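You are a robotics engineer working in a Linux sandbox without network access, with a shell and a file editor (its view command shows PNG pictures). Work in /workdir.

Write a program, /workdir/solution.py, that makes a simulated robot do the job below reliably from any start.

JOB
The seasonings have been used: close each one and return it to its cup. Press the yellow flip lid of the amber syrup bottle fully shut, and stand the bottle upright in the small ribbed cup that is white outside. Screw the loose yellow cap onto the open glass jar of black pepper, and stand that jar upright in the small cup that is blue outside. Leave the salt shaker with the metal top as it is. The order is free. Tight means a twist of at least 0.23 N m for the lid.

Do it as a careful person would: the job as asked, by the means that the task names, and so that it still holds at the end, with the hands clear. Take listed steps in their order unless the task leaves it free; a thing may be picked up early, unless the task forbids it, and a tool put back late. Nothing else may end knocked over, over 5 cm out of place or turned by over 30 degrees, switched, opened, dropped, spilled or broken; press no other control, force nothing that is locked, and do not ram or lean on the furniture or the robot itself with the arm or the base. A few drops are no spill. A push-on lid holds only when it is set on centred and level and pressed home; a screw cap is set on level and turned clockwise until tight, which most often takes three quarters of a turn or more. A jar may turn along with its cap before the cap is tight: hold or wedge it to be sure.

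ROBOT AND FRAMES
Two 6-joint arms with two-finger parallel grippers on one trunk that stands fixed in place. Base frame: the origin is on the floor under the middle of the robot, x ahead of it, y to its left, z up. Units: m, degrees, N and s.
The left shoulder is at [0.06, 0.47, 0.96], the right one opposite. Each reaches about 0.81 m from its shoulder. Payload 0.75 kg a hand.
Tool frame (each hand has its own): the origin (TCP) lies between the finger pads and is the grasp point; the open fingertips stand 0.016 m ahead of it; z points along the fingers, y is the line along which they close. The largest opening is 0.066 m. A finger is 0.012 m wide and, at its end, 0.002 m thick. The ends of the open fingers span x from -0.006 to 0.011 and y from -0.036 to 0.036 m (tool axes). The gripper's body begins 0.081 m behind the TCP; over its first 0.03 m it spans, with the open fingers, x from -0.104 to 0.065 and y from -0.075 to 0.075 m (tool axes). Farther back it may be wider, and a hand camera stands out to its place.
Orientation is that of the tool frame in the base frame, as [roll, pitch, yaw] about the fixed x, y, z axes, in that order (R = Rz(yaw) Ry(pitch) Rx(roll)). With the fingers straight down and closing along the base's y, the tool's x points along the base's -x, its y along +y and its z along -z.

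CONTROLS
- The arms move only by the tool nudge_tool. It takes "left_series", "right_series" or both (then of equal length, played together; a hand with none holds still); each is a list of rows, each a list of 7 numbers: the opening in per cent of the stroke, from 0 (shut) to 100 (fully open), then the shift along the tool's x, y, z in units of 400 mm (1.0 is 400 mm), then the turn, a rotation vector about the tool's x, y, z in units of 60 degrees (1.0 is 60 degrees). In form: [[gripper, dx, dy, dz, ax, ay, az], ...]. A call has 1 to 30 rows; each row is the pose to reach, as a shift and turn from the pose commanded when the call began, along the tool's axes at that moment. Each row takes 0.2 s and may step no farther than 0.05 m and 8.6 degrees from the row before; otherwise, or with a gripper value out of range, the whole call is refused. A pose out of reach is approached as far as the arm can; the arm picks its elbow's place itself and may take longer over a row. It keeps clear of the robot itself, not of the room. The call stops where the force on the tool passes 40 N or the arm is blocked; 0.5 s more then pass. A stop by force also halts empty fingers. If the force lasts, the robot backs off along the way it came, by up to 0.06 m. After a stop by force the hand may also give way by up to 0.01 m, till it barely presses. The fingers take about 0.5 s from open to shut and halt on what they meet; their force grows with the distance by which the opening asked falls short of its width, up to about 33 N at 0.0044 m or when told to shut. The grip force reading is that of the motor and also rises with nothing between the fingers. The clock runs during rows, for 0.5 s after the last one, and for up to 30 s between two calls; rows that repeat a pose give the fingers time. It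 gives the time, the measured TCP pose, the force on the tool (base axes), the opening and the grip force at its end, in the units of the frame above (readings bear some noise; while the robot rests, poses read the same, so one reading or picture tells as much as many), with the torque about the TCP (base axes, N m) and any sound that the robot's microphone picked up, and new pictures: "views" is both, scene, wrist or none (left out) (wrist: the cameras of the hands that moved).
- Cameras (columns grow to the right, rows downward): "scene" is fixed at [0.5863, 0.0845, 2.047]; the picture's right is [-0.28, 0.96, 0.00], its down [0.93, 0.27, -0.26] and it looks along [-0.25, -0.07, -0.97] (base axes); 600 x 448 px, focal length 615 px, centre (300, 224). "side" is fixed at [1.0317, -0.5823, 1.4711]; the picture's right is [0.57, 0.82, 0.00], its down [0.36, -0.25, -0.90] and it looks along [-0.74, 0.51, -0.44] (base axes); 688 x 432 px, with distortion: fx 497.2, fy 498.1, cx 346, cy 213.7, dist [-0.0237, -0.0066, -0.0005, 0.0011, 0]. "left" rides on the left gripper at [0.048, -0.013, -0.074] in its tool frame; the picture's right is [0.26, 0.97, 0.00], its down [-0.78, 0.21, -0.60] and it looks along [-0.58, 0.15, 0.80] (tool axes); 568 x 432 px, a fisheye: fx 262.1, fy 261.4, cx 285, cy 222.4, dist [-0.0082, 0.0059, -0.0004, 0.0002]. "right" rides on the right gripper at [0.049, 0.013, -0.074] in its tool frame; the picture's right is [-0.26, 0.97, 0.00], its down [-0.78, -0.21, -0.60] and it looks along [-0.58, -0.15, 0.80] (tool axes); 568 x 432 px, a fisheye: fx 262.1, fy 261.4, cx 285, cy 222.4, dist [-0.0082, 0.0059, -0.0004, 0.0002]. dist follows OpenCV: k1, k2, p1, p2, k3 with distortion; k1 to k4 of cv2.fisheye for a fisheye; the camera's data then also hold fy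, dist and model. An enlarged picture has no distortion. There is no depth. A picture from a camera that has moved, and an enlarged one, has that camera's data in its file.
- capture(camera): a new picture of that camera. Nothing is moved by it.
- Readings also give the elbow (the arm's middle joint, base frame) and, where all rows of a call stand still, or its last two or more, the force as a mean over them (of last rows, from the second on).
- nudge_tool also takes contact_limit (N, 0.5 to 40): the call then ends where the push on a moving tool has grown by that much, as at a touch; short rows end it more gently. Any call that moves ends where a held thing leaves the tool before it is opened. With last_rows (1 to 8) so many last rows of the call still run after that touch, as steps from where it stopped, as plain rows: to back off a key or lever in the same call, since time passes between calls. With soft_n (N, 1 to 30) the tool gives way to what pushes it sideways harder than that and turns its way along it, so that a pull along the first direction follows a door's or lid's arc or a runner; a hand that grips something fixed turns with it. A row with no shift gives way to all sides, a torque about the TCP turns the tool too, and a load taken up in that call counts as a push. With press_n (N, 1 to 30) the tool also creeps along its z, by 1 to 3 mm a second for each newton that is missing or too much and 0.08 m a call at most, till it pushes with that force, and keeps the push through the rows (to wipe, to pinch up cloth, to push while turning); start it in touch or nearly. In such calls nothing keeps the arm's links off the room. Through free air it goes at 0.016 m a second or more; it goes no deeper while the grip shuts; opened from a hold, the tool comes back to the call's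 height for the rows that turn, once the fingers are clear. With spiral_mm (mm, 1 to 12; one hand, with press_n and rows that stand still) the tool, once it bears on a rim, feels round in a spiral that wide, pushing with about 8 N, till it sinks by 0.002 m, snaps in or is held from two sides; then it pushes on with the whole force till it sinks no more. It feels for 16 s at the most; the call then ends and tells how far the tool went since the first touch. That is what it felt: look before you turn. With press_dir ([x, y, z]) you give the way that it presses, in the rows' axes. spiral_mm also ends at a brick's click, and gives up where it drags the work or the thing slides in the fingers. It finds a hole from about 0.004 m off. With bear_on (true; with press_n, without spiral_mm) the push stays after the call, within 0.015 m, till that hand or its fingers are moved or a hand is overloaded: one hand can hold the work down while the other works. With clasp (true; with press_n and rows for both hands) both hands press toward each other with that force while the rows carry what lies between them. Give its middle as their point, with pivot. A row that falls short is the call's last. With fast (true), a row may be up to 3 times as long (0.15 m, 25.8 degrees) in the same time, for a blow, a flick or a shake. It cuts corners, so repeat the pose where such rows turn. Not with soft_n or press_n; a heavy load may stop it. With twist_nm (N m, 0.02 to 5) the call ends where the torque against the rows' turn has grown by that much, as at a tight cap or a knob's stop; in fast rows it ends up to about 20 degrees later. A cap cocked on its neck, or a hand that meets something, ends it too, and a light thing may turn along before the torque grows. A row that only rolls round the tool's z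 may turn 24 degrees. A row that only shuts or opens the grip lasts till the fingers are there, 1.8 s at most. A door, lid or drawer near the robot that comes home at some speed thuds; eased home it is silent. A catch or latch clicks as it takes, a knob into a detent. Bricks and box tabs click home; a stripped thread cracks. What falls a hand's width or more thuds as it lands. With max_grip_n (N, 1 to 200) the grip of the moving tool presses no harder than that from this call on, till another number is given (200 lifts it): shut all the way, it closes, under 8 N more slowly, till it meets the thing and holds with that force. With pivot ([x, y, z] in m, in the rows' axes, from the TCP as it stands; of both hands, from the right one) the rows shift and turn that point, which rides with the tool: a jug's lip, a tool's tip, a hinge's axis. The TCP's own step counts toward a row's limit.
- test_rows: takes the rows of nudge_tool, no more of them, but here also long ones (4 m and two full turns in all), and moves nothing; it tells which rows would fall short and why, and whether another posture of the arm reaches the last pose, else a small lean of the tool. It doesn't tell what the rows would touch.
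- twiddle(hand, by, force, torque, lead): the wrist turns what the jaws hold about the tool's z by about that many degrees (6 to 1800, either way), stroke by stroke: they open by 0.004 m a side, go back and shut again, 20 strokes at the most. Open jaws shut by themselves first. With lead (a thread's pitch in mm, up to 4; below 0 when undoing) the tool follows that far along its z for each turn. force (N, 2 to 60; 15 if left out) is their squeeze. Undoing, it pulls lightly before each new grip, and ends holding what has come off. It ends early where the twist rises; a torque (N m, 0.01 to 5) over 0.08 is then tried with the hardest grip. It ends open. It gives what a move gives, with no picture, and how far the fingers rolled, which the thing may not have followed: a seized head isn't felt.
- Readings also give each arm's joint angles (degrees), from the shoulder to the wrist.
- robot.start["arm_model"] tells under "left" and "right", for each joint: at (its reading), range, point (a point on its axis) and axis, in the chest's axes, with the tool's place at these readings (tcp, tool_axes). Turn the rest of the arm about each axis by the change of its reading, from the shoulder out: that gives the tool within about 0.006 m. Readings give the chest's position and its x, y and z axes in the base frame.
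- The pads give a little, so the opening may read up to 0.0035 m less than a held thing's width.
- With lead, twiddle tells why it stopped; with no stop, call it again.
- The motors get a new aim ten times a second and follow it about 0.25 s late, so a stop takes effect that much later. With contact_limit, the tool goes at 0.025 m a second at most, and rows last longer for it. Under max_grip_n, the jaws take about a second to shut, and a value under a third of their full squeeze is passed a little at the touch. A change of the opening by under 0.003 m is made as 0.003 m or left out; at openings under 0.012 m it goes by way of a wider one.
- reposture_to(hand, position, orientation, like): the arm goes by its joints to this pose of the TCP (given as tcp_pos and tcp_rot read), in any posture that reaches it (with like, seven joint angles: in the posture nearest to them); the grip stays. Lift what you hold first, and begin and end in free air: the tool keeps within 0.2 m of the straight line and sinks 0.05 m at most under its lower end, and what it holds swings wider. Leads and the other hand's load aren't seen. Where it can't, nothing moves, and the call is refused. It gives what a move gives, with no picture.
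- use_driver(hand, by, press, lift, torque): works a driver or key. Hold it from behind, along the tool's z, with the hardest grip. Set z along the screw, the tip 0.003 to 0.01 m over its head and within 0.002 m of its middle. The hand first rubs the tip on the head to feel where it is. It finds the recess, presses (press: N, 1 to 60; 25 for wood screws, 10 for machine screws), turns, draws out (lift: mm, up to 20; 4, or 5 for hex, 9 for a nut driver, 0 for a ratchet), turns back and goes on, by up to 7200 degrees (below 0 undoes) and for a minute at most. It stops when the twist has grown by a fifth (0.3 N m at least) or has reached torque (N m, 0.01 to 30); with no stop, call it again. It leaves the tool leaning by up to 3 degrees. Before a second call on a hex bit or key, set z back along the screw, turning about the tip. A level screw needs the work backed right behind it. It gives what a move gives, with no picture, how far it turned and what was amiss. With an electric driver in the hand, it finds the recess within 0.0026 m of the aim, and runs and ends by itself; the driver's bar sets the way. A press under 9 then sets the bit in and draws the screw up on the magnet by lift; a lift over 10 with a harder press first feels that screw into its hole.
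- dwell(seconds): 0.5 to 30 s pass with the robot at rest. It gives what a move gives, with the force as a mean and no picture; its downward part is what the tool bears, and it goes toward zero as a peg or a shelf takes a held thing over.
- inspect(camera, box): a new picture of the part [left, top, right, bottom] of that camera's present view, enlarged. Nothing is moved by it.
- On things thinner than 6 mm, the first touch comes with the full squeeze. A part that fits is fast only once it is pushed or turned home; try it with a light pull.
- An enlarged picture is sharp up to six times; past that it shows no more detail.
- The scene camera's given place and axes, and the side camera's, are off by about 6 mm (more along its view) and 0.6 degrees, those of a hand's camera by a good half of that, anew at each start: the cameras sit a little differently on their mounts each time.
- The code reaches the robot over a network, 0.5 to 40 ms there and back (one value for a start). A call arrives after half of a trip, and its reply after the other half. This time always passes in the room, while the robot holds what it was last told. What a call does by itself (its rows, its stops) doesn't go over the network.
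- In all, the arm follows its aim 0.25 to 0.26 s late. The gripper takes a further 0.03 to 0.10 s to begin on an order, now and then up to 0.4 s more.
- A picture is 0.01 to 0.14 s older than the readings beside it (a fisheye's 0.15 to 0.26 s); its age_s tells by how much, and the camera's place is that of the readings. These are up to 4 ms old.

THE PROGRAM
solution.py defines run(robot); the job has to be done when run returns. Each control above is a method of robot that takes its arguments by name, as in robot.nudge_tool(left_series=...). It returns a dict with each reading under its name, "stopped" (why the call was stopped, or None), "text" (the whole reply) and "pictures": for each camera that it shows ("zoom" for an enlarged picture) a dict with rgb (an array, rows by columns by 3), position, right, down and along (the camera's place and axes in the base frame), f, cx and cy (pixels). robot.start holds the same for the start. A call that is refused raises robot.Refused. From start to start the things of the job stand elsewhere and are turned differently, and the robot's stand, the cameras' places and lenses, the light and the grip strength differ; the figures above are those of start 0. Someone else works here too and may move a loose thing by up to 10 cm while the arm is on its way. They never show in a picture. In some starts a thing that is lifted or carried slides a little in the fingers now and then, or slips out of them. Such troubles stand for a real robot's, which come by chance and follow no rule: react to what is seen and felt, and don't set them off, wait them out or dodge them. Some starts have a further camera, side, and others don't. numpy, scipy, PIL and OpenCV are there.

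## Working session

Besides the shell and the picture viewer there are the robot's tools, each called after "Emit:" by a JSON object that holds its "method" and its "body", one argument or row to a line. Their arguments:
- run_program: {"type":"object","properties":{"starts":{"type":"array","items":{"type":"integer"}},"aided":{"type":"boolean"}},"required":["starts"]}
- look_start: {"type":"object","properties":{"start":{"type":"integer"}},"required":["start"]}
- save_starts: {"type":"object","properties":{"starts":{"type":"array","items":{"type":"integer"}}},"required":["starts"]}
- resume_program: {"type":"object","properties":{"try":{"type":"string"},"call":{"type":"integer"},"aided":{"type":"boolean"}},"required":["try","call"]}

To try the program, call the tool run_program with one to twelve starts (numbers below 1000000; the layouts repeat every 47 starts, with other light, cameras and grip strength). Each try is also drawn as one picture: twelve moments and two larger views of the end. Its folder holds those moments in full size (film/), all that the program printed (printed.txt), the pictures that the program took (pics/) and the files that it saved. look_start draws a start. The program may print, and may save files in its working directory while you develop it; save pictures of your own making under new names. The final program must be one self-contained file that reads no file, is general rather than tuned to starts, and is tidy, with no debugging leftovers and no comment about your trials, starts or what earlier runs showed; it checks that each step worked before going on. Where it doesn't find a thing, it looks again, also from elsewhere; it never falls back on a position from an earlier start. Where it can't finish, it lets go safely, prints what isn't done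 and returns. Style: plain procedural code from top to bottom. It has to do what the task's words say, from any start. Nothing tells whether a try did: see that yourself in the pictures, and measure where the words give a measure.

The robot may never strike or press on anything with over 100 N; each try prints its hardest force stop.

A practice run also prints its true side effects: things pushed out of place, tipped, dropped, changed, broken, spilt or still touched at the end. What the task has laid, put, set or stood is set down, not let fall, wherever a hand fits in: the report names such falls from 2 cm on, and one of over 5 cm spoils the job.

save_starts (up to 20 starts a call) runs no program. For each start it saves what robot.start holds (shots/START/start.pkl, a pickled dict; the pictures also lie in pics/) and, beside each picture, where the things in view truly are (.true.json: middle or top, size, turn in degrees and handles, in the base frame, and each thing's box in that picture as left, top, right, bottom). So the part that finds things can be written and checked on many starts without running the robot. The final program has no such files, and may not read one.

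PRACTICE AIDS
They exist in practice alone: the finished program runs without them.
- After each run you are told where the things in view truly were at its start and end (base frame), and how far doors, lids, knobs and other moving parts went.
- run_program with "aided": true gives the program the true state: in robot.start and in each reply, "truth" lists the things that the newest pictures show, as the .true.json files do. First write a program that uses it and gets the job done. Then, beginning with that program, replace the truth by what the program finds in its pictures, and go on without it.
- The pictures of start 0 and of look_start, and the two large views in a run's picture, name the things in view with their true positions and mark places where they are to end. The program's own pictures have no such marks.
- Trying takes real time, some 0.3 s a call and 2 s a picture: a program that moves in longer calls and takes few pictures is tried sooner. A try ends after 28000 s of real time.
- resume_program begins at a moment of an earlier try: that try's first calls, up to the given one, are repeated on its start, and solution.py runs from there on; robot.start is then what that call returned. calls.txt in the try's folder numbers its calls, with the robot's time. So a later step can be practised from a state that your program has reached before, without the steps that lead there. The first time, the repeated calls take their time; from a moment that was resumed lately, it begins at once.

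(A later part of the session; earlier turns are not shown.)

```bash
cd /workdir; cat src/f_carry.py
```

```text
# ---------------------------------------------------------------- picking and placing

# The height at which each thing is gripped, its width there, and how far the hand backs off to be clear of it.
GRIPS = {'bottle': (0.159, 0.039, 0.055), 'jar': (0.059, 0.042, 0.055), 'cap': (0.012, 0.038, 0.038)}
# How far each thing may hang askew between the pads (degrees).
ASKEW = {'bottle': 5, 'jar': 1, 'cap': 0.5}
# The heights at which the pads may come to hold a thing that slides in them.
HOLDS = {'bottle': (0.159, 0.168), 'jar': (0.059, 0.069, 0.079, 0.089, 0.099), 'cap': (0.012,)}
# How high things are carried above the counter, and how high above its floor they come over a cup.
LOW, OVER = 0.02, 0.066
# A place that both hands reach well.
MIDDLE = np.array([0.42, 0, COUNTER])


def backed(pose, distance):
    return pose @ frame((0, 0, -distance))


def back_off(hand, name):
    set_grip(hand, STROKE)
    settle(hand, backed(pose_of(hand), GRIPS[name][2]), 0.008)


def grip_pose(name, place, heading, tilt):
    """The pose of a hand that grips a thing which stands at this place."""
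    return hand_pose(place + GRIPS[name][0] * UP, heading, tilt) @ frame(-PAD * (name != 'cap', 1, 1))


def room_for(hand, *names):
    """The surroundings of an empty, open hand that is to work on these things."""
    spare = [rider for name in names for rider in riders(name)]
    return dict(surroundings(hand, spare, alone=True), opening=STROKE, load=(), elbow=(85 if 'bottle' in names else 65) * DEG)


def stance(hand, name, place, tilt, height, around):
    """The cost and heading of the best way to grip a thing at a place, to lift it and to back off from it."""
    best = np.inf, 0
    for swing in sorted(np.arange(-90, 91, 15) * DEG, key=abs):
        if abs(swing) < best[0]:
            heading = bearing(hand, place) + swing
            pose = grip_pose(name, place, heading, tilt)
            best = min(best, (strain(hand, [pose, backed(pose, GRIPS[name][2]), shifted(pose, height * UP)], around) + abs(swing), heading))
    return best


def carrying(name, start, goal, height):
    """The ways of carrying a thing from place to place: their cost, the hand, its tilt and its heading at the pick."""
    options = []
    for hand in SIDE:
        around = room_for(hand, name)
        for tilt in np.arange(0, 51 if name == 'cap' else 91, 10) * DEG:
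            cost, heading = stance(hand, name, start, tilt, LOW, around)
            if cost < np.inf:
                cost += stance(hand, name, goal, tilt, height, around)[0] + abs(tilt - (name != 'cap') * 30 * DEG)
                options.append((cost, hand, tilt, heading))
    return options


def aim_at(name, heading, tilt):
    """The pose of a hand that grips a thing as it now stands or lies."""
    return grip_pose(name, apply(pose_of(name), GRIPS[name][0] * UP) - GRIPS[name][0] * UP, heading, tilt)


def reach_round(hand, name, heading, tilt):
    """Bring the open fingers round a thing, guided by the hand's camera."""
    planned = pose_of(name)
    draw_near(hand, backed(aim_at(name, heading, tilt), GRIPS[name][2]), name)
    for back, within in ((0.025, 0.004), (0, 0.002)):
        confirm(hand, name, planned)
        settle(hand, backed(aim_at(name, heading, tilt), back), within)
    confirm(hand, name, planned)


def clamp(hand, name):
    set_grip(hand, 0, rest=6, bearing_down=0.5)
    if abs(width_of(hand) - GRIPS[name][1]) > 0.006:
        raise Trouble(f'the fingers did not get the {name}')


def grasp(hand, name, heading, tilt):
    """Grip a thing and note how it sits in the fingers: still on its floor, but squared up between the pads."""
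    reach_round(hand, name, heading, tilt)
    clamp(hand, name)
    standing = pose_of(name)
    put_thing(name, inverse(pose_of(hand)) @ standing, spread(0.002, 4), hand)
    ahead = unit(np.cross(pose_of(hand)[:3, 1], UP))
    constrain(lambda x: np.array([pose_of(name, x)[:3, 2] @ ahead, pose_of(name, x)[2, 3] - standing[2, 3]]), (0.2 * DEG, 0.0003))
    centre(hand, name)


def centre(hand, name):
    """Tell the filter that a held thing lies midway between the fingers and square to them."""
    def off_centre(x):
        held = inverse(pose_of(hand, x)) @ pose_of(name, x)
        return np.array([apply(held, GRIPS[name][0] * UP)[1], held[1, 2]])
    constrain(off_centre, (0.0003, ASKEW[name] * DEG))


def standing_pose(hand, name, place, heading):
    """The pose of a hand in which what it holds stands upright at a place."""
    held = inverse(pose_of(hand)) @ pose_of(name)
    up = held[:3, 2]
    left = unit((0, 1, 0) - up * up[1])
    rotation = turn(2, heading) @ np.array([np.cross(left, up), left, up])
    return frame(place - rotation @ held[:3, 3], rotation)


def holds(hand):
    return 0.025 < width_of(hand) < 0.05


def hold_of(hand, name):
    """The pose of a held thing as seen from the pads."""
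    return inverse(pose_of(hand) @ frame(PAD)) @ pose_of(name)


def shift_hold(hand, name, height, swing=0):
    """Take a held thing to have slid until the pads are at this height on it, and to have swung about them."""
    held = hold_of(hand, name)
    held = frame(PAD, turn(1, swing)) @ held @ frame((inverse(held)[2, 3] - height) * UP)
    world['things'][name] = {'base': held @ inverse(twist(world['x'][BLOCK[name]])), 'parent': hand}


def loosen_hold(hand, name, slide, swing):
    """Allow for a held thing's having slid between the pads and swung about them."""
    held, askew = hold_of(hand, name), min(swing, ASKEW[name] / 2)
    doubts = np.diag(spread(slide, (askew, swing, askew)))
    modes = np.array([untwist(inverse(held) @ twist(0.001 * doubt) @ held) for doubt in doubts]) / 0.001
    world['P'][BLOCK[name], BLOCK[name]] += modes.T @ modes
    centre(hand, name)


def guess_hold(hand, name, views, swings):
    """Take the guess at a thing's slide and swing that these pictures bear out best; tell whether it has kept its place."""
    thing, x, covariance, trials = world['things'][name], world['x'], world['P'], []
    height, parts = inverse(hold_of(hand, name))[2, 3], sorted(set(riders(name)) - {'lid'})
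    guesses = [(height, 0, (0.001, ASKEW[name] / 5), 0), (height, 0, (0.005, 3), 0.08)]
    for height, swing, doubt, handicap in guesses + [(height, swing, (0.004, 5), 0.12) for height in HOLDS[name] for swing in swings]:
        world['things'][name], world['x'], world['P'] = thing, x.copy(), covariance.copy()
        shift_hold(hand, name, height, swing * DEG)
        loosen_hold(hand, name, *doubt)
        prior = world['x'].copy(), world['P'].copy()
        for view in views:
            found, _, start = track(take_up(view), parts)
            refine(view, list(found), start)
        total = sum(search(view, part, world['x'], world['P'] / 10)[0] - handicap for view in views for part in parts)
        if handicap:
            prior[0][BLOCK[name]] = world['x'][BLOCK[name]]
        trials.append((total, handicap, world['things'][name], *prior))
    total, handicap, world['things'][name], world['x'], world['P'] = max(trials, key=lambda trial: trial[0])
    return not handicap and total > sum(CONVINCING[part] for part in parts)


def study_hold(hand, name, swings=(-15, 0, 15)):
    """Find out how a thing sits in the fingers with the other hand's camera as well; give what both cameras show."""
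    views = [side_view(OTHER[hand], place_of(name)), shoot(hand)]
    loosen_hold(hand, name, 0.006, 8)
    observe(views[0])
    guess_hold(hand, name, views, swings)
    return {**look(OTHER[hand], views[0]), **look(hand, views[1])}


def measure_hold(hand, name):
    """Measure how a thing sits in the fingers, where it may have slid or swung; give what the pictures show."""
    view = shoot(hand)
    return look(hand, view) if guess_hold(hand, name, [view], (0,)) else study_hold(hand, name)


def check_hold(hand, name):
    """Make sure that a thing is still seen in the fingers; if it is not, reckon with its having slid all the way."""
    found = measure_hold(hand, name) if holds(hand) else {}
    if name not in found:
        shift_hold(hand, name, HOLDS[name][-1])
        raise Trouble(f'the {name} has slipped')
    return found


def lift(hand, name, level):
    """Bring a held thing to this level, and do so again if it is seen to have slid."""
    for _ in range(3):
        settle(hand, shifted(pose_of(hand), (level - place_of(name)[2]) * UP), 0.003)
        check_hold(hand, name)
        if place_of(name)[2] > level - 0.008:
            break


def pick(name, options):
    """Pick a thing up in the best of these ways; give the hand."""
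    hand, tilt, heading = cheapest(options, f'neither hand can carry the {name}')
    travel(OTHER[hand], HOME)
    grasp(hand, name, heading, tilt)
    loosen(hand + ' joints', np.full(6, 0.15 * DEG))
    loosen(name, spread(0.0005, ASKEW[name] / 3))
    lift(hand, name, place_of(name)[2] + LOW)
    return hand


def leaving(hand, name, place, height, *spare):
    """The cost and heading of the best way to stand a held thing at a place."""
    held = hold_of(hand, name)
    tilt, slid = np.arctan2(-held[0, 2], -held[2, 2]), inverse(held)[2, 3] - GRIPS[name][0]
    return stance(hand, name, place + slid * UP, tilt, height, room_for(hand, name, *spare))


def hover(hand, name, place, height, *spare, share=1):
    """Bring a held thing upright to this height above a place; give the hand's heading."""
    heading, = cheapest([leaving(hand, name, place, height, *spare)], f'the {name} cannot be brought to its place')
    travel(hand, standing_pose(hand, name, place + height * UP, heading), 0.02, share)
    return heading


def release(hand, name, floor):
    """Open the fingers and back off from a thing that stands at this height."""
    pose = pose_of(name)
    stand(name, frame((*pose[:2, 3], floor), turn(2, np.arctan2(pose[1, 0], pose[0, 0]))), 0.004)
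    back_off(hand, name)


def sink(hand, name, level):
    """Let a held thing sink until something bears it; tell whether it got down to this level."""
    for force in (3, 3, 3, 4, 5, 6):
        height = place_of(name)[2]
        press(hand, force)
        if height - place_of(name)[2] < 0.001 and -0.005 < height - level < 0.003:
            break
    return place_of(name)[2] < level + 0.007


def lower(hand, name, place, heading):
    glide(hand, standing_pose(hand, name, place + 0.005 * UP, heading), step=0.004)
    return sink(hand, name, place[2])


def free_places(name, gap, near=MIDDLE):
    """Places on the counter where a thing would stand this far from all others, the nearest to a point first."""
    x, y, radius, _ = cylinders(None, riders(name)).T
    places = [np.array([ahead, aside, COUNTER]) for ahead in np.arange(world['edge'] + 0.04, 0.62, 0.02)
              for aside in np.arange(-0.44, 0.45, 0.02)]
    places.sort(key=lambda place: apart(place, near))
    return [place for place in places if np.min(np.hypot(x - place[0], y - place[1]) - radius) > BULK[name][0][0] + gap]


def set_down(hand, name, place):
    """Stand a held thing on the counter."""
    heading = hover(hand, name, place, LOW)
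    measure_hold(hand, name)
    look('scene')
    if not any(np.linalg.norm(free - place) < 0.015 for free in free_places(name, 0.01)):
        raise Trouble(f'the place for the {name} is taken')
    settle(hand, standing_pose(hand, name, place + 0.015 * UP, heading), 0.004)
    if not lower(hand, name, place, heading):
        raise Trouble(f'the {name} does not come to stand')
    release(hand, name, COUNTER)
    confirm(hand, name, pose_of(name))


def move_to(name, places):
    """Carry a thing to the first of these places that a hand can take it to; tell whether there is one."""
    for place in places:
        options = carrying(name, place_of(name), place, LOW)
        if least_cost(options) < np.inf:
            hand = pick(name, options)
            set_down(hand, name, place)
            travel(hand, HOME)
            return True
    return False


def approach(hand, name, goal):
    """Carry a held thing low over the counter, where it cannot fall far, and raise it only next to its goal."""
    for place in free_places(name, 0.02, goal + 0.03 * unit((place_of(name) - goal) * (1, 1, 0)))[:30]:
        if leaving(hand, name, place, goal[2] - COUNTER)[0] < 3:
            hover(hand, name, place, LOW)
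            check_hold(hand, name)
            look('scene')
            return lift(hand, name, goal[2])


def floor_of(cup):
    return place_of(cup) + CUP_FLOOR * UP


def in_cup(name):
    return CUP_OF[name] in world['things'] and apart(place_of(name), place_of(CUP_OF[name])) < 0.03


def nearest_place(hand, name):
    """The nearest free place at which a hand can well stand what it holds."""
    for place in free_places(name, 0.04, pose_of(hand)[:3, 3]):
        if leaving(hand, name, place, LOW)[0] < 3:
            return place
    raise Trouble(f'there is no place for the {name}')


def stand_up(name):
    """Pick a fallen thing up by its top, turn it upright in the air and stand it on the counter."""
    top = 'cap' if name == 'jar' and 'cap on' in world['done'] else name
    along, options = np.arctan2(pose_of(name)[1, 2], pose_of(name)[0, 2]), []
    for hand in SIDE:
        around = dict(room_for(hand, name), elbow=60 * DEG)
        for upright in np.arange(30, 101, 10) * DEG:
            pose = aim_at(top, along, upright - lean_of(name))
            cost = strain(hand, [backed(pose, GRIPS[top][2]), pose, shifted(pose, 2 * LOW * UP)], around)
            options.append((cost + abs(upright - 70 * DEG), hand, upright - lean_of(name)))
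    hand, tilt = cheapest(options, f'neither hand can stand the {name} up')
    reach_round(hand, top, along, tilt)
    clamp(hand, top)
    put_thing(name, inverse(pose_of(hand)) @ pose_of(name), spread(0.002, 2), hand)
    glide(hand, shifted(pose_of(hand), 2 * LOW * UP), step=0.005)
    place = nearest_place(hand, name)
    hover(hand, name, place, 1.5 * LOW)
    study_hold(hand, name, range(-75, 16, 15))
    set_down(hand, name, place)
    travel(hand, HOME)


def need(*names):
    """Make sure that these things are known and upright."""
    look('scene')
    for name in names:
        if name not in world['things']:
            raise Trouble(f'the {name} cannot be found')
        if name in CUP_OF and lean_of(name) > 10 * DEG:
            stand_up(name)


def lower_into_cup(hand, name, cup):
    """Centre a held thing over its cup and lower it; tell whether it got down."""
    planned = place_of(cup)
    hover(hand, name, floor_of(cup), OVER, share=0.5)
    lift(hand, name, floor_of(cup)[2] + OVER)
    heading = hover(hand, name, floor_of(cup), OVER)
    for _ in range(3):
        seen = {**check_hold(hand, name), **look('scene')}
        if cup not in seen and cup not in look(OTHER[hand], side_view(OTHER[hand], planned)):
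            raise Trouble(f'the {cup} is not where it was')
        if apart(place_of(cup), planned) > 0.015:
            return False
        if place_of(name)[2] < floor_of(cup)[2] + 0.058 and apart(place_of(name), place_of(cup)) < 0.002:
            break
        settle(hand, standing_pose(hand, name, floor_of(cup) + 0.052 * UP, heading), 0.0015)
    if lower(hand, name, floor_of(cup), heading):
        return True
    lift(hand, name, floor_of(cup)[2] + OVER)
    loosen(cup, spread((0.005, 0.005, 0), 0))
    study_hold(hand, name)
    return False


def stow(name):
    """Stand a thing in its cup, by way of the middle of the counter if neither hand reaches both well."""
    cup = CUP_OF[name]
    need(name, cup)
    if in_cup(name):
        return
    direct = least_cost(carrying(name, place_of(name), floor_of(cup), OVER))
    move_to(name, (place for place in free_places(name, 0.04)[:12 * (direct > 3)]
                   if least_cost(carrying(name, place_of(name), place, LOW))
                   + least_cost(carrying(name, place, floor_of(cup), OVER)) + 1.5 < direct))
    hand = pick(name, carrying(name, place_of(name), floor_of(cup), OVER))
    approach(hand, name, floor_of(cup) + OVER * UP)
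    if not any(lower_into_cup(hand, name, cup) for _ in range(4)):
        raise Trouble(f'the {name} does not go into its cup')
    release(hand, name, floor_of(cup)[2])
    confirm(hand, name, pose_of(name))
    for each in (hand, OTHER[hand]):
        travel(each, HOME)
    look('scene')
    if not in_cup(name):
        raise Trouble(f'the {name} is not in its cup')
```

```bash
cd /workdir; cat src/a_model.py src/c_motion.py
```

```text
"""Shut the syrup bottle, cap the pepper jar, and stand each in its cup.

One Kalman filter holds the poses of the things together with the errors of the arms and cameras;
it is fed with the outlines of the things in every picture. The arms are steered in the true poses
that the filter gives, and every step is checked in a picture or by feel before the next begins.
"""
import cv2
import numpy as np
from scipy.ndimage import maximum_filter1d
from scipy.spatial.transform import Rotation

DEG = np.pi / 180
UP = np.array([0.0, 0.0, 1.0])
SIDE = {'left': 1, 'right': -1}
OTHER = {'left': 'right', 'right': 'left'}
COUNTER = 0.915
STROKE = 0.066

world = {}


# ---------------------------------------------------------------- geometry

def turn(axis, angle):
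    """Rotation about the x, y or z axis (0, 1, 2)."""
    matrix = np.eye(3)
    i, j = (axis + 1) % 3, (axis + 2) % 3
    matrix[i, i] = matrix[j, j] = np.cos(angle)
    matrix[j, i] = np.sin(angle)
    matrix[i, j] = -matrix[j, i]
    return matrix


def frame(position=(0, 0, 0), rotation=None):
    pose = np.eye(4)
    pose[:3, 3] = position
    if rotation is not None:
        pose[:3, :3] = rotation
    return pose


def twist(vector):
    """The pose given by a shift and a rotation vector."""
    return frame(vector[:3], cv2.Rodrigues(np.array(vector[3:], float))[0])


def untwist(pose):
    return np.r_[pose[:3, 3], Rotation.from_matrix(pose[:3, :3]).as_rotvec()]


def inverse(pose):
    return frame(-pose[:3, :3].T @ pose[:3, 3], pose[:3, :3].T)


def apply(pose, points):
    return np.asarray(points) @ pose[:3, :3].T + pose[:3, 3]


def shifted(pose, shift):
    return frame(pose[:3, 3] + shift, pose[:3, :3])


def unit(vectors):
    return vectors / (np.linalg.norm(vectors, axis=-1, keepdims=True) + 1e-12)


def apart(one, other):
    """The level distance between two places."""
    return np.hypot(one[0] - other[0], one[1] - other[1])


def wrap(angle):
    return (angle + np.pi) % (2 * np.pi) - np.pi


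def ramp(value, zero, one):
    return np.clip((value - zero) / (one - zero), 0, 1)


# ---------------------------------------------------------------- shapes

def rings(*sections, centre=(0, 0)):
    """Points of a convex solid from sections (height, radius[, other radius, squareness]) in mm."""
    angle = np.arange(40) * np.pi / 20
    round_ = np.c_[np.cos(angle), np.sin(angle)]
    points = []
    for height, radius, *rest in sections:
        other, squareness = rest or (radius, 2)
        flat = np.sign(round_) * abs(round_) ** (2 / squareness) * (radius, other) + centre
        points.append(np.c_[flat, np.full(len(flat), height)])
    return np.vstack(points) / 1000


def finger(sign, opening, sections):
    """Points of a finger piece in the tool's frame from sections (z, x from, x to, y from, y to) in mm."""
    corners = np.array([(x, sign * y, z) for z, *span in sections for x in span[:2] for y in span[2:]]) / 1000
    return corners + (0, sign * opening / 2, 0)


FINGER = ((16.8, -1.7, 8.2, 0.1, 1.6), (-30, -17.1, 18.5, 3.9, 3.9), (-30, -14, 17.5, 22.4, 22.4))
FINGER_ROOT = ((-22, -17, 22, 2, 22), (-36, -25, 32, 0, 32), (-62, -27, 28, 0, 42))
CUP = [rings((0, 41.4), (3, 42.8), (38, 44), (43, 44.8), (45, 44.5), (46, 43)), rings((44.8, 40.8))]
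HINGE = np.array([0, 0.019, 0.167])
RIM, SEAT, CUP_FLOOR = 0.1, 0.089, 0.008
YELLOW_TOP = {'bottle': 0.163, 'jar': 0.098}
CUP_OF = {'bottle': 'white cup', 'jar': 'blue cup'}

# The convex parts of each thing; a single ring is the inner edge of a mouth.
PARTS = {
    'bottle': [rings((0, 32, 19, 2.6), (5, 36, 23, 2.6), (100, 36, 23, 2.6), (109, 34, 22, 2.6), (152, 15.3)),
               rings((153, 19), (165, 19))],
    'lid': [rings((0, 19), (8, 19), (9.5, 17.5), centre=(0, -19.5))],
    'blue cup': CUP,
    'cap': [rings((0, 19.2), (16, 19.1), (17.8, 17.9))],
    'jar': [rings((0.5, 19.3), (3, 21), (70, 21), (78, 18)), rings((80, 17), (99.7, 17))],
    'white cup': CUP,
    'shaker': [rings((0, 19), (4, 21), (62, 17.5), (76, 16.3), (84, 11), (88, 3))],
}

# Points of each thing that show a colour, with the shares of that colour that count for nothing and in full.
LOOKS = {
    'bottle': [('amber', rings((10, 24, 13, 2), (95, 24, 13, 2), (125, 14))[::8], 0.35, 0.75)],
    'lid': [('amber', rings((5, 11), centre=(0, -19.5))[::4], 0.25, 0.6)],
    'blue cup': [('blue', rings((30, 44))[::2], 0.05, 0.22)],
    'cap': [('yellow', rings((14, 15))[::4], 0.2, 0.55)],
    'jar': [('dark', rings((62, 10), (68, 6))[::5], 0.25, 0.7)],
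    'white cup': [('pale', rings((30, 43))[::2], 0.5, 0.8)],
    'shaker': [('white', rings((15, 10), (35, 9))[::5], 0.4, 0.8), ('dark', rings((78, 4), (76, 9))[::5], 0.0, 0.2)],
}
# The score from which a thing counts as seen, and how far its outline may be off its model (mm).
CONVINCING = {'bottle': 0.4, 'lid': 0.35, 'cap': 0.5, 'blue cup': 0.45, 'white cup': 0.4, 'jar': 0.28, 'shaker': 0.28}
ROUGHNESS = {'bottle': 0.8, 'lid': 0.5, 'cap': 0.25, 'blue cup': 0.4, 'white cup': 0.4, 'jar': 0.7, 'shaker': 1.0}
# Things of clear glass, whose outline is vague from afar.
CLEAR = ('jar', 'shaker')


# ---------------------------------------------------------------- arms

SIGNS = {hand: np.array([-side, 1, 1, -side, 1, -side]) for hand, side in SIDE.items()}
UPPER_ARM = np.array([0.06, 0, 0.3])
FOREARM, WRIST = 0.3, 0.2
LIMITS = np.array([[-170, -100, 16, -170, -101, -172], [170, 67, 174, 170, 122, 172]]) * DEG


def shoulder(hand):
    return np.array([0.06, 0.47 * SIDE[hand], 0.96])


def forward(hand, joints):
    """The tool's pose at these six joint angles."""
    waist = turn(2, joints[0])
    forearm = waist @ turn(1, joints[1] + joints[2])
    tool = forearm @ turn(2, joints[3]) @ turn(1, joints[4]) @ turn(2, joints[5])
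    wrist = shoulder(hand) + waist @ turn(1, joints[1]) @ UPPER_ARM + FOREARM * forearm[:, 2]
    return frame(wrist + WRIST * tool[:, 2], tool)


def backward(hand, pose, near=np.zeros(6)):
    """The joint angles for a tool pose, with the wrist nearest to the given ones; None out of reach."""
    wrist = pose[:3, 3] - WRIST * pose[:3, 2] - shoulder(hand)
    upper, offset = np.linalg.norm(UPPER_ARM), np.arctan2(UPPER_ARM[0], UPPER_ARM[2])
    cosine = (wrist @ wrist - upper ** 2 - FOREARM ** 2) / (2 * upper * FOREARM)
    if abs(cosine) > 1:
        return None
    elbow = np.arccos(cosine)
    lean = np.arctan2(np.hypot(*wrist[:2]), wrist[2]) - np.arctan2(FOREARM * np.sin(elbow), upper + FOREARM * cosine)
    waist = np.arctan2(wrist[1], wrist[0])
    rest = (turn(2, waist) @ turn(1, lean + elbow)).T @ pose[:3, :3]
    roll = near[3] + wrap(2 * (np.arctan2(rest[1, 2], rest[0, 2]) - near[3])) / 2
    rest = turn(2, -roll) @ rest
    spin = near[5] + wrap(np.arctan2(rest[1, 0], rest[1, 1]) - near[5])
    return np.array([waist, lean - offset, elbow + offset, roll, np.arctan2(rest[0, 2], rest[2, 2]), spin])


def read_pose(reading, hand):
    return frame(reading[hand + '_tcp_pos'], Rotation.from_euler('xyz', reading[hand + '_tcp_rot'], degrees=True).as_matrix())


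def read_joints(reading, hand):
    return np.delete(reading[hand + '_joint angles'], 2) * DEG * SIGNS[hand]


def hand_balls():
    """Balls (x, y, z, radius, share of the opening in y) that cover a hand, in its tool frame."""
    finger = [(0, 3, 11, 6), (0, 6, 0, 10), (0, 9, -14, 15), (-9, 14, -34, 19), (12, 14, -34, 19), (0, 22, -56, 27)]
    body = [(0, -52, -80, 27), (0, -18, -80, 27), (0, 18, -80, 27), (0, 52, -80, 27), (48, -8, -76, 18), (48, 8, -76, 18),
            (-82, 0, -110, 30), (-45, 0, -112, 24), (-12, 0, -115, 36), (-8, 0, -155, 38), (0, 0, -200, 40)]
    balls = [(x, sign * y, z, r, sign * 500) for x, y, z, r in finger for sign in (1, -1)]
    return np.array(balls + [(*ball, 0) for ball in body]) / 1000


HAND_BALLS = hand_balls()


def arm_balls(hand, joints, opening):
    """Centres and radii of balls that cover the hand and its arm at these true joint angles."""
    centres = apply(forward(hand, joints), HAND_BALLS[:, :3] + np.outer(HAND_BALLS[:, 4] * opening, (0, 1, 0)))
    elbow = shoulder(hand) + turn(2, joints[0]) @ turn(1, joints[1]) @ UPPER_ARM
    links = np.r_[np.linspace(centres[-1], elbow, 7)[1:], np.linspace(elbow, shoulder(hand), 5)[1:]]
    return apply(foot(hand), np.r_[centres, links]), np.r_[HAND_BALLS[:, 3], np.full(len(links), 0.042)]


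# ---------------------------------------------------------------- the filter's state

def spread(metres, degrees):
    return np.r_[np.broadcast_to(metres, 3), np.broadcast_to(degrees, 3) * DEG]


# Blocks of six numbers each: the errors of cameras and arms, and the poses of the things.
ERRORS = {
    'scene': spread((0.007, 0.007, 0.014), 0.8), 'shot': spread(0.0006, 0.12),
    'left': spread(0.003, 0.35), 'left joints': np.array([1.5, 1.2, 1.2, 3.5, 2.5, 3.5]) * DEG, 'left foot': spread(0.007, 0.1),
    'right': spread(0.003, 0.35), 'right joints': np.array([1.5, 1.2, 1.2, 3.5, 2.5, 3.5]) * DEG, 'right foot': spread(0.007, 0.1),
}
BLOCK = {name: slice(6 * i, 6 * i + 6) for i, name in enumerate([*ERRORS, *PARTS])}


def begin(robot):
    start = robot.start
    world.update(robot=robot, reading=start, things={}, mount={}, done=set(), lost=set(), edge=0.26,
                 x=np.zeros(6 * len(BLOCK)), P=np.eye(6 * len(BLOCK)),
                 grip={hand: 100 for hand in SIDE}, slack={hand: -LAG for hand in SIDE})
    for name, sigma in ERRORS.items():
        reset_block(name, sigma)
    for hand in SIDE:
        world['mount'][hand] = inverse(read_pose(start, hand)) @ camera_frame(start['pictures'][hand])


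def reset_block(name, sigma):
    block = BLOCK[name]
    world['x'][block] = 0
    world['P'][block, :] = 0
    world['P'][:, block] = 0
    world['P'][block, block] = np.diag(np.square(sigma) + 1e-12)


def loosen(name, sigma):
    world['P'][BLOCK[name], BLOCK[name]] += np.diag(np.square(sigma))


def constrain(residual, sigma):
    """Update the filter with the knowledge that a function of its state is zero, give or take sigma."""
    x, covariance = world['x'], world['P']
    error = residual(x)
    rows = np.array([residual(x + 1e-6 * axis) - error for axis in np.eye(len(x))]).T / 1e-6
    gain = covariance @ rows.T @ np.linalg.inv(rows @ covariance @ rows.T + np.diag(np.square(sigma)))
    world['x'], world['P'] = x - gain @ error, covariance - gain @ rows @ covariance


def put_thing(name, pose, sigma, parent=None):
    """Enter a thing at a pose: in the room, or relative to the hand or thing that carries it."""
    world['things'][name] = {'base': pose, 'parent': parent}
    reset_block(name, sigma)


def width_of(hand):
    return world['reading'][hand + '_gripper_width']


def arm_state(hand):
    return read_pose(world['reading'], hand), read_joints(world['reading'], hand), width_of(hand)


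def foot(hand, x=None):
    """How an arm as a whole stands off its drawn place."""
    x = world['x'] if x is None else x
    return frame(shoulder(hand)) @ twist(x[BLOCK[hand + ' foot']]) @ frame(-shoulder(hand))


def pose_of(name, x=None, arms=None):
    """The true pose of a thing or of a hand's tool."""
    x = world['x'] if x is None else x
    if name in SIDE:
        pose, joints, _ = arms[name] if arms else arm_state(name)
        return foot(name, x) @ forward(name, joints + x[BLOCK[name + ' joints']]) @ inverse(forward(name, joints)) @ pose
    thing = world['things'][name]
    pose = thing['base'] @ twist(x[BLOCK[name]])
    return pose_of(thing['parent'], x, arms) @ pose if thing['parent'] else pose


def place_of(name):
    return pose_of(name)[:3, 3]


def lean_of(name):
    return np.arccos(min(pose_of(name)[2, 2], 1))


def lineage(name):
    """The thing and all that carry it."""
    parent = world['things'][name]['parent'] if name in world['things'] else None
    return [name] + (lineage(parent) if parent else [])


def riders(name):
    """The thing or hand's load and all that it carries."""
    return [other for other in world['things'] if name in lineage(other)]


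# ---------------------------------------------------------------- keeping clear

# Each thing as upright cylinders (radius, top), and as balls (height, radius) when it is carried.
BULK = {'bottle': ((0.037, 0.115), (0.028, 0.14), (0.02, 0.178)), 'blue cup': ((0.045, 0.046),), 'white cup': ((0.045, 0.046),),
        'cap': ((0.02, 0.018),), 'jar': ((0.022, 0.1),), 'shaker': ((0.022, 0.09),)}


def cylinders(hand, spare):
    """The things that this hand does not carry, as rows of x, y, radius and top."""
    rows = [(0.0, 0.0, 0.04, 2.0)]
    for name in world['things']:
        if name not in spare and lineage(name)[-1] != hand:
            pose = pose_of(name)
            if name == 'lid':
                points = apply(pose, PARTS[name][0])
                rows.append((*points.mean(0)[:2], 0.02, points[:, 2].max() + 0.003))
                continue
            lying = np.sin(lean_of(name))
            for radius, top in BULK[name]:
                along = apply(pose, np.outer(np.linspace(top, 0, 1 + int(4.5 * lying)), UP))
                rows += [(x, y, radius, z + lying * radius) for x, y, z in along]
    return np.array(rows)


def discs_of(name, pose):
    """A thing at this pose as level discs: rows of x, y, z and radius."""
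    heights = [0] + [top for _, top in BULK[name]]
    return np.array([(*apply(pose, (0, 0, height)), radius) for (radius, _), height in zip(BULK[name], heights)])


def load_of(hand):
    """What a hand carries, as discs in its tool frame."""
    names = [name for name in world['things'] if name in BULK and lineage(name)[-1] == hand]
    return np.vstack([np.zeros((0, 4))] + [discs_of(name, inverse(pose_of(hand)) @ pose_of(name)) for name in names])


def surroundings(hand, spare=(), alone=False):
    """All that a moving hand has to keep clear of; alone, the other arm is taken to be out of the way."""
    other = OTHER[hand]
    centres, radii = arm_balls(other, true_joints(other), width_of(other))
    return {'cylinders': cylinders(hand, spare), 'other': (centres + (0, 0, 9 * alone), radii), 'load': load_of(hand),
            'opening': width_of(hand), 'elbow': 65 * DEG}


def clearance(hand, joints, around, low=False):
    """The least gap of an arm and its load to their surroundings; low, fingers and load may near the counter."""
    centres, radii = arm_balls(hand, joints, around['opening'])
    x, y, radius, top = around['cylinders'].T
    beside = np.hypot(centres[:, :1] - x, centres[:, 1:2] - y) - radius
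    floor = COUNTER + np.interp(centres[:, 0] + radii, (0.15, 0.22, 0.7, 0.74), (-0.08, 0, 0, 0.08))
    gaps = [np.min(np.hypot(np.maximum(beside, 0), np.maximum(centres[:, 2:] - top, 0)) - radii[:, None]),
            np.min((centres[:, 2] - radii - floor)[6 * low:])]
    if len(around['load']):
        discs, reach = apply(foot(hand) @ forward(hand, joints), around['load'][:, :3]), around['load'][:, 3]
        beside = np.hypot(discs[:, :1] - x, discs[:, 1:2] - y) - radius - reach[:, None]
        gaps += [np.maximum(beside, discs[:, 2:] - top).min(), discs[:, 2].min() - COUNTER + low]
        centres, radii = np.r_[centres, discs], np.r_[radii, reach]
    others, sizes = around['other']
    return min(*gaps, np.min(np.linalg.norm(centres[:, None] - others, axis=2) - radii[:, None] - sizes))


def strain(hand, poses, around):
    """How ill these poses suit an arm; infinite if it cannot take them.

    It counts if the arm is cramped, if its wrist is straight, and if it is stretched so far that the friction
    of its joints would read like a collision.
    """
    path = [np.zeros(6)]
    for pose in poses:
        path.append(joints_for(hand, pose, path[-1], 3 * DEG))
        if path[-1] is None:
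            return np.inf
    path = np.array(path[1:])
    gap = min(clearance(hand, joints, around, low=True) for joints in path)
    if gap < 0.004 or np.ptp(path[:, 3]) > 70 * DEG or abs(path[:, 3]).max() > 140 * DEG:
        return np.inf
    return (3 * ramp(gap, 0.03, 0.004) ** 2 + (max(around['elbow'] - path[:, 2].min(), 0) / (13 * DEG)) ** 2
            + 3 * ramp(abs(path[:, 4]).min(), 25 * DEG, 0) ** 2 + abs(path[:, 3]).max() / 3)


# ---------------------------------------------------------------- moving

# A joint at rest trails its aim by LAG, give or take BAND in the way that it last went.
PAD = np.array([0.003, 0, 0.007])
LAG = np.array([0, -0.9, 0.05, 0, -0.1, 0]) * DEG
BAND = np.array([0.1, 0.85, 0.38, 0.12, 0.13, 0.08]) * DEG
HOME = np.array([0, -20, 90, 0, 95, 0]) * DEG


class Trouble(Exception):
    """A step did not go as it should."""


def hand_pose(position, heading, tilt, roll=0):
    """A tool pose with the fingers tilted from straight down toward the heading."""
    return frame(position, turn(2, heading) @ turn(1, -tilt) @ np.diag([-1.0, 1, -1]) @ turn(2, roll))


def bearing(hand, position):
    offset = position[:2] - shoulder(hand)[:2]
    return np.arctan2(offset[1], offset[0])


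def true_joints(hand):
    pose, joints, _ = arm_state(hand)
    exact = backward(hand, pose, joints)
    exact = exact if exact is not None and abs(exact - joints).max() < 1.5 * DEG else joints
    return exact + world['x'][BLOCK[hand + ' joints']]


def joints_for(hand, pose, near=np.zeros(6), margin=0):
    """The true joint angles for a true tool pose; None if the arm cannot get there."""
    joints = backward(hand, inverse(foot(hand)) @ pose, near)
    if joints is None:
        return None
    read = joints - world['x'][BLOCK[hand + ' joints']]
    return joints if np.all((LIMITS[0] + margin < read) & (read < LIMITS[1] - margin)) else None


def between(start, end, step):
    """Poses along the straight way from one pose to another."""
    spin = Rotation.from_matrix(start[:3, :3].T @ end[:3, :3]).as_rotvec()
    shift = end[:3, 3] - start[:3, 3]
    count = int(max(np.linalg.norm(shift), 0.12 * np.linalg.norm(spin)) / step + 1)
    return [shifted(start @ twist((0, 0, 0, *spin * k / count)), shift * k / count) for k in range(1, count + 1)]


def call(control, **arguments):
    reply = getattr(world['robot'], control)(**arguments)
    world['reading'] = reply
    return reply


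def nudge(hand, rows, **options):
    """Play rows of shifts and turns; a stop is a trouble unless the options ask for one."""
    series = [[float(world['grip'][hand]), *(row[:3] / 0.4).tolist(), *(row[3:] / (60 * DEG)).tolist()] for row in rows]
    reply = call('nudge_tool', **{hand + '_series': series}, **options)
    if reply['stopped'] or 'press_n' in options:
        world['slack'][hand] = -LAG
    if reply['stopped'] and not options:
        raise Trouble(f"the {hand} arm was stopped: {reply['stopped']}")
    return reply


def play(hand, path, rest=1, bearing_down=0):
    """Take the arm through these true joint angles, taking up the slack of each joint that turns round."""
    offsets, heard = world['x'][BLOCK[hand + ' joints']], ''
    while path:
        last = true_joints(hand) - offsets
        origin = previous = forward(hand, last + LAG + world['slack'][hand])
        rows, slack = [], BAND * (0, bearing_down, 0, 0, 0, 0)
        while path and len(rows) < 24:
            joints, path = path[0] - offsets, path[1:]
            moving = abs(joints - last) > 0.08 * DEG
            slack = np.where(moving, np.sign(joints - last) * BAND, slack)
            last = np.where(moving, joints, last)
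            aim = forward(hand, last + LAG + slack)
            step = untwist(inverse(previous) @ aim)
            count = int(max(np.linalg.norm(step.reshape(2, 3), axis=1) / (0.045, 8 * DEG))) + 1
            rows += [untwist(inverse(origin) @ previous @ twist(step * k / count)) for k in range(1, count + 1)]
            previous = aim
        heard += nudge(hand, rows + rows[-1:] * min(rest * (not path), 30 - len(rows)))['text']
        world['slack'][hand] = np.clip(slack + last + offsets - true_joints(hand), -BAND, BAND)
    return heard


def glide(hand, *poses, step=0.008, rest=1):
    """Move the tool in straight lines through these poses."""
    path, start = [true_joints(hand)], pose_of(hand)
    for end in poses:
        for pose in between(start, end, step):
            path.append(joints_for(hand, pose, path[-1], -2 * DEG))
            if path[-1] is None:
                raise Trouble(f'the {hand} arm does not reach')
        start = end
    return play(hand, path[1:], rest)


def settle(hand, pose, within, tries=8):
    """Creep to a pose, sparing the joints that stick most; tell whether the tool, or its load's foot, got this near."""
    point = np.r_[load_of(hand)[:, :3], [PAD]][0]

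    def miss(joints):
        tool = foot(hand) @ forward(hand, joints)
        shift, spin = apply(tool, point) - apply(pose, point), untwist(tool @ inverse(pose))[3:]
        return np.r_[shift * (1, 1, 0.5), spin * (0.045, 0.045, 0.02)]

    for _ in range(tries):
        joints = true_joints(hand)
        error = miss(joints)
        if np.linalg.norm(error) < within:
            break
        slopes = np.array([miss(joints + 1e-6 * axis) - error for axis in np.eye(6)]).T / 1e-6
        for free in ((1, 0, 0, 1, 1, 1), (1, 0, 1, 1, 1, 1)):
            step = -np.linalg.lstsq(np.r_[slopes * free, 0.004 * np.eye(6)], np.r_[error, np.zeros(6)], rcond=None)[0]
            if np.linalg.norm(error + slopes @ step) < 0.6 * within and abs(step).max() < 3 * DEG:
                play(hand, [joints + step], rest=2)
                break
        else:
            glide(hand, pose, rest=2)
    return np.linalg.norm(miss(true_joints(hand))) < within


def joint_steps(start, end, step):
    count = int(np.max(abs(end - start) * (0.6, 0.6, 0.5, 0.25, 0.25, 0.22)) / step + 1)
    return list(np.linspace(start, end, count + 1)[1:])


def partway(hand, start, end, share, level, shift=0):
    """Joint angles part of the way between two others; level, the tool goes straight and turns about the vertical."""
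    joints = start + (end - start) * share
    pose = foot(hand) @ forward(hand, joints)
    if level:
        straight = foot(hand) @ ((1 - share) * forward(hand, start) + share * forward(hand, end))
        righting = Rotation.align_vectors(UP, pose[:3, :3] @ straight[2, :3])[0].as_matrix()
        pose = frame(straight[:3, 3], righting @ pose[:3, :3])
    return joints_for(hand, shifted(pose, shift), joints, -2 * DEG)


def detours(loaded):
    """Ways to try, as stops given by their share of the way and their shift: small ones first, for a load low ones."""
    chance = np.random.default_rng(0)
    yield []
    for high in (not loaded, True):
        for wide in np.linspace(0.03, 0.25, 150):
            for shares in ((0.5,), (0.15, 0.85)):
                yield [(share, wide * chance.uniform((-1, -1, 0), (1, 1, high))) for share in shares]
            yield [(share, wide * high * chance.uniform() * UP) for share in (0, 1)]


def route(hand, goal, gap):
    """Joint angles along a clear way to the goal, on which a load stays upright and, if it can, low."""
    around, start = surroundings(hand), true_joints(hand)
    tightest = min(clearance(hand, start, around), clearance(hand, goal, around))
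    gap = min(gap, tightest - 0.2 * abs(tightest))
    loaded, elbow = len(around['load']) > 0, min(start[2], goal[2], 80 * DEG) - 3 * DEG
    for detour in detours(loaded):
        elbow -= 0.04 * DEG
        stops = [partway(hand, start, goal, share, loaded, shift) for share, shift in detour]
        if any(stop is None for stop in stops):
            continue
        path = [start]
        for joints in (partway(hand, a, b, share, loaded) for a, b in zip([start] + stops, stops + [goal])
                       for share in np.linspace(0, 1, len(joint_steps(a, b, 0.022)) + 1)[1:]):
            if joints is None or joints[2] < elbow or abs(joints - path[-1]).max() > 20 * DEG or clearance(hand, joints, around) < gap:
                break
            path.append(joints)
        else:
            return path[1:]
    raise Trouble(f'no clear way for the {hand} arm')


def travel(hand, goal, gap=0.025, share=1):
    """Go to a pose, or to joint angles, by a clear way, or go a share of that way."""
    if goal.ndim == 2:
        goal = joints_for(hand, goal)
    if goal is None:
        raise Trouble(f'the {hand} arm does not reach')
    if abs(goal - true_joints(hand)).max() > 2.5 * DEG or goal is not HOME:
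        path = route(hand, goal, gap)
        play(hand, path[:int(np.ceil(share * len(path)))])


def press(hand, force, rows=6, roll=0, **options):
    """Let the tool sink straight down until it presses with this force, rolling it clockwise if asked."""
    rows = np.outer(np.arange(1, rows + 1) / rows, (0, 0, 0, 0, 0, roll))
    return nudge(hand, rows, press_n=force, press_dir=(-pose_of(hand)[2, :3]).tolist(), **options)


def set_grip(hand, width, rest=2, bearing_down=0):
    """Open or shut the fingers to this width while the arm stays put; give the width that they come to."""
    world['grip'][hand] = np.clip(100 * width / STROKE, 0, 100)
    play(hand, [true_joints(hand)], rest, bearing_down)
    return width_of(hand)


def shoot(camera):
    return make_view(camera, world['robot'].capture(camera=camera)['pictures'][camera])


def look(camera, view=None):
    """Update the filter with a new picture and give what it shows; what is not in its place is sought around it."""
    if camera in SIDE:
        loosen(camera + ' joints', np.full(6, 0.06 * DEG))
    view = observe(view or shoot(camera))
    for name in view['missed']:
        if name in BULK and not world['things'][name]['parent'] and detect([view], name, place_of(name)):
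            view['found'][name] = 1
    return view['found']
```

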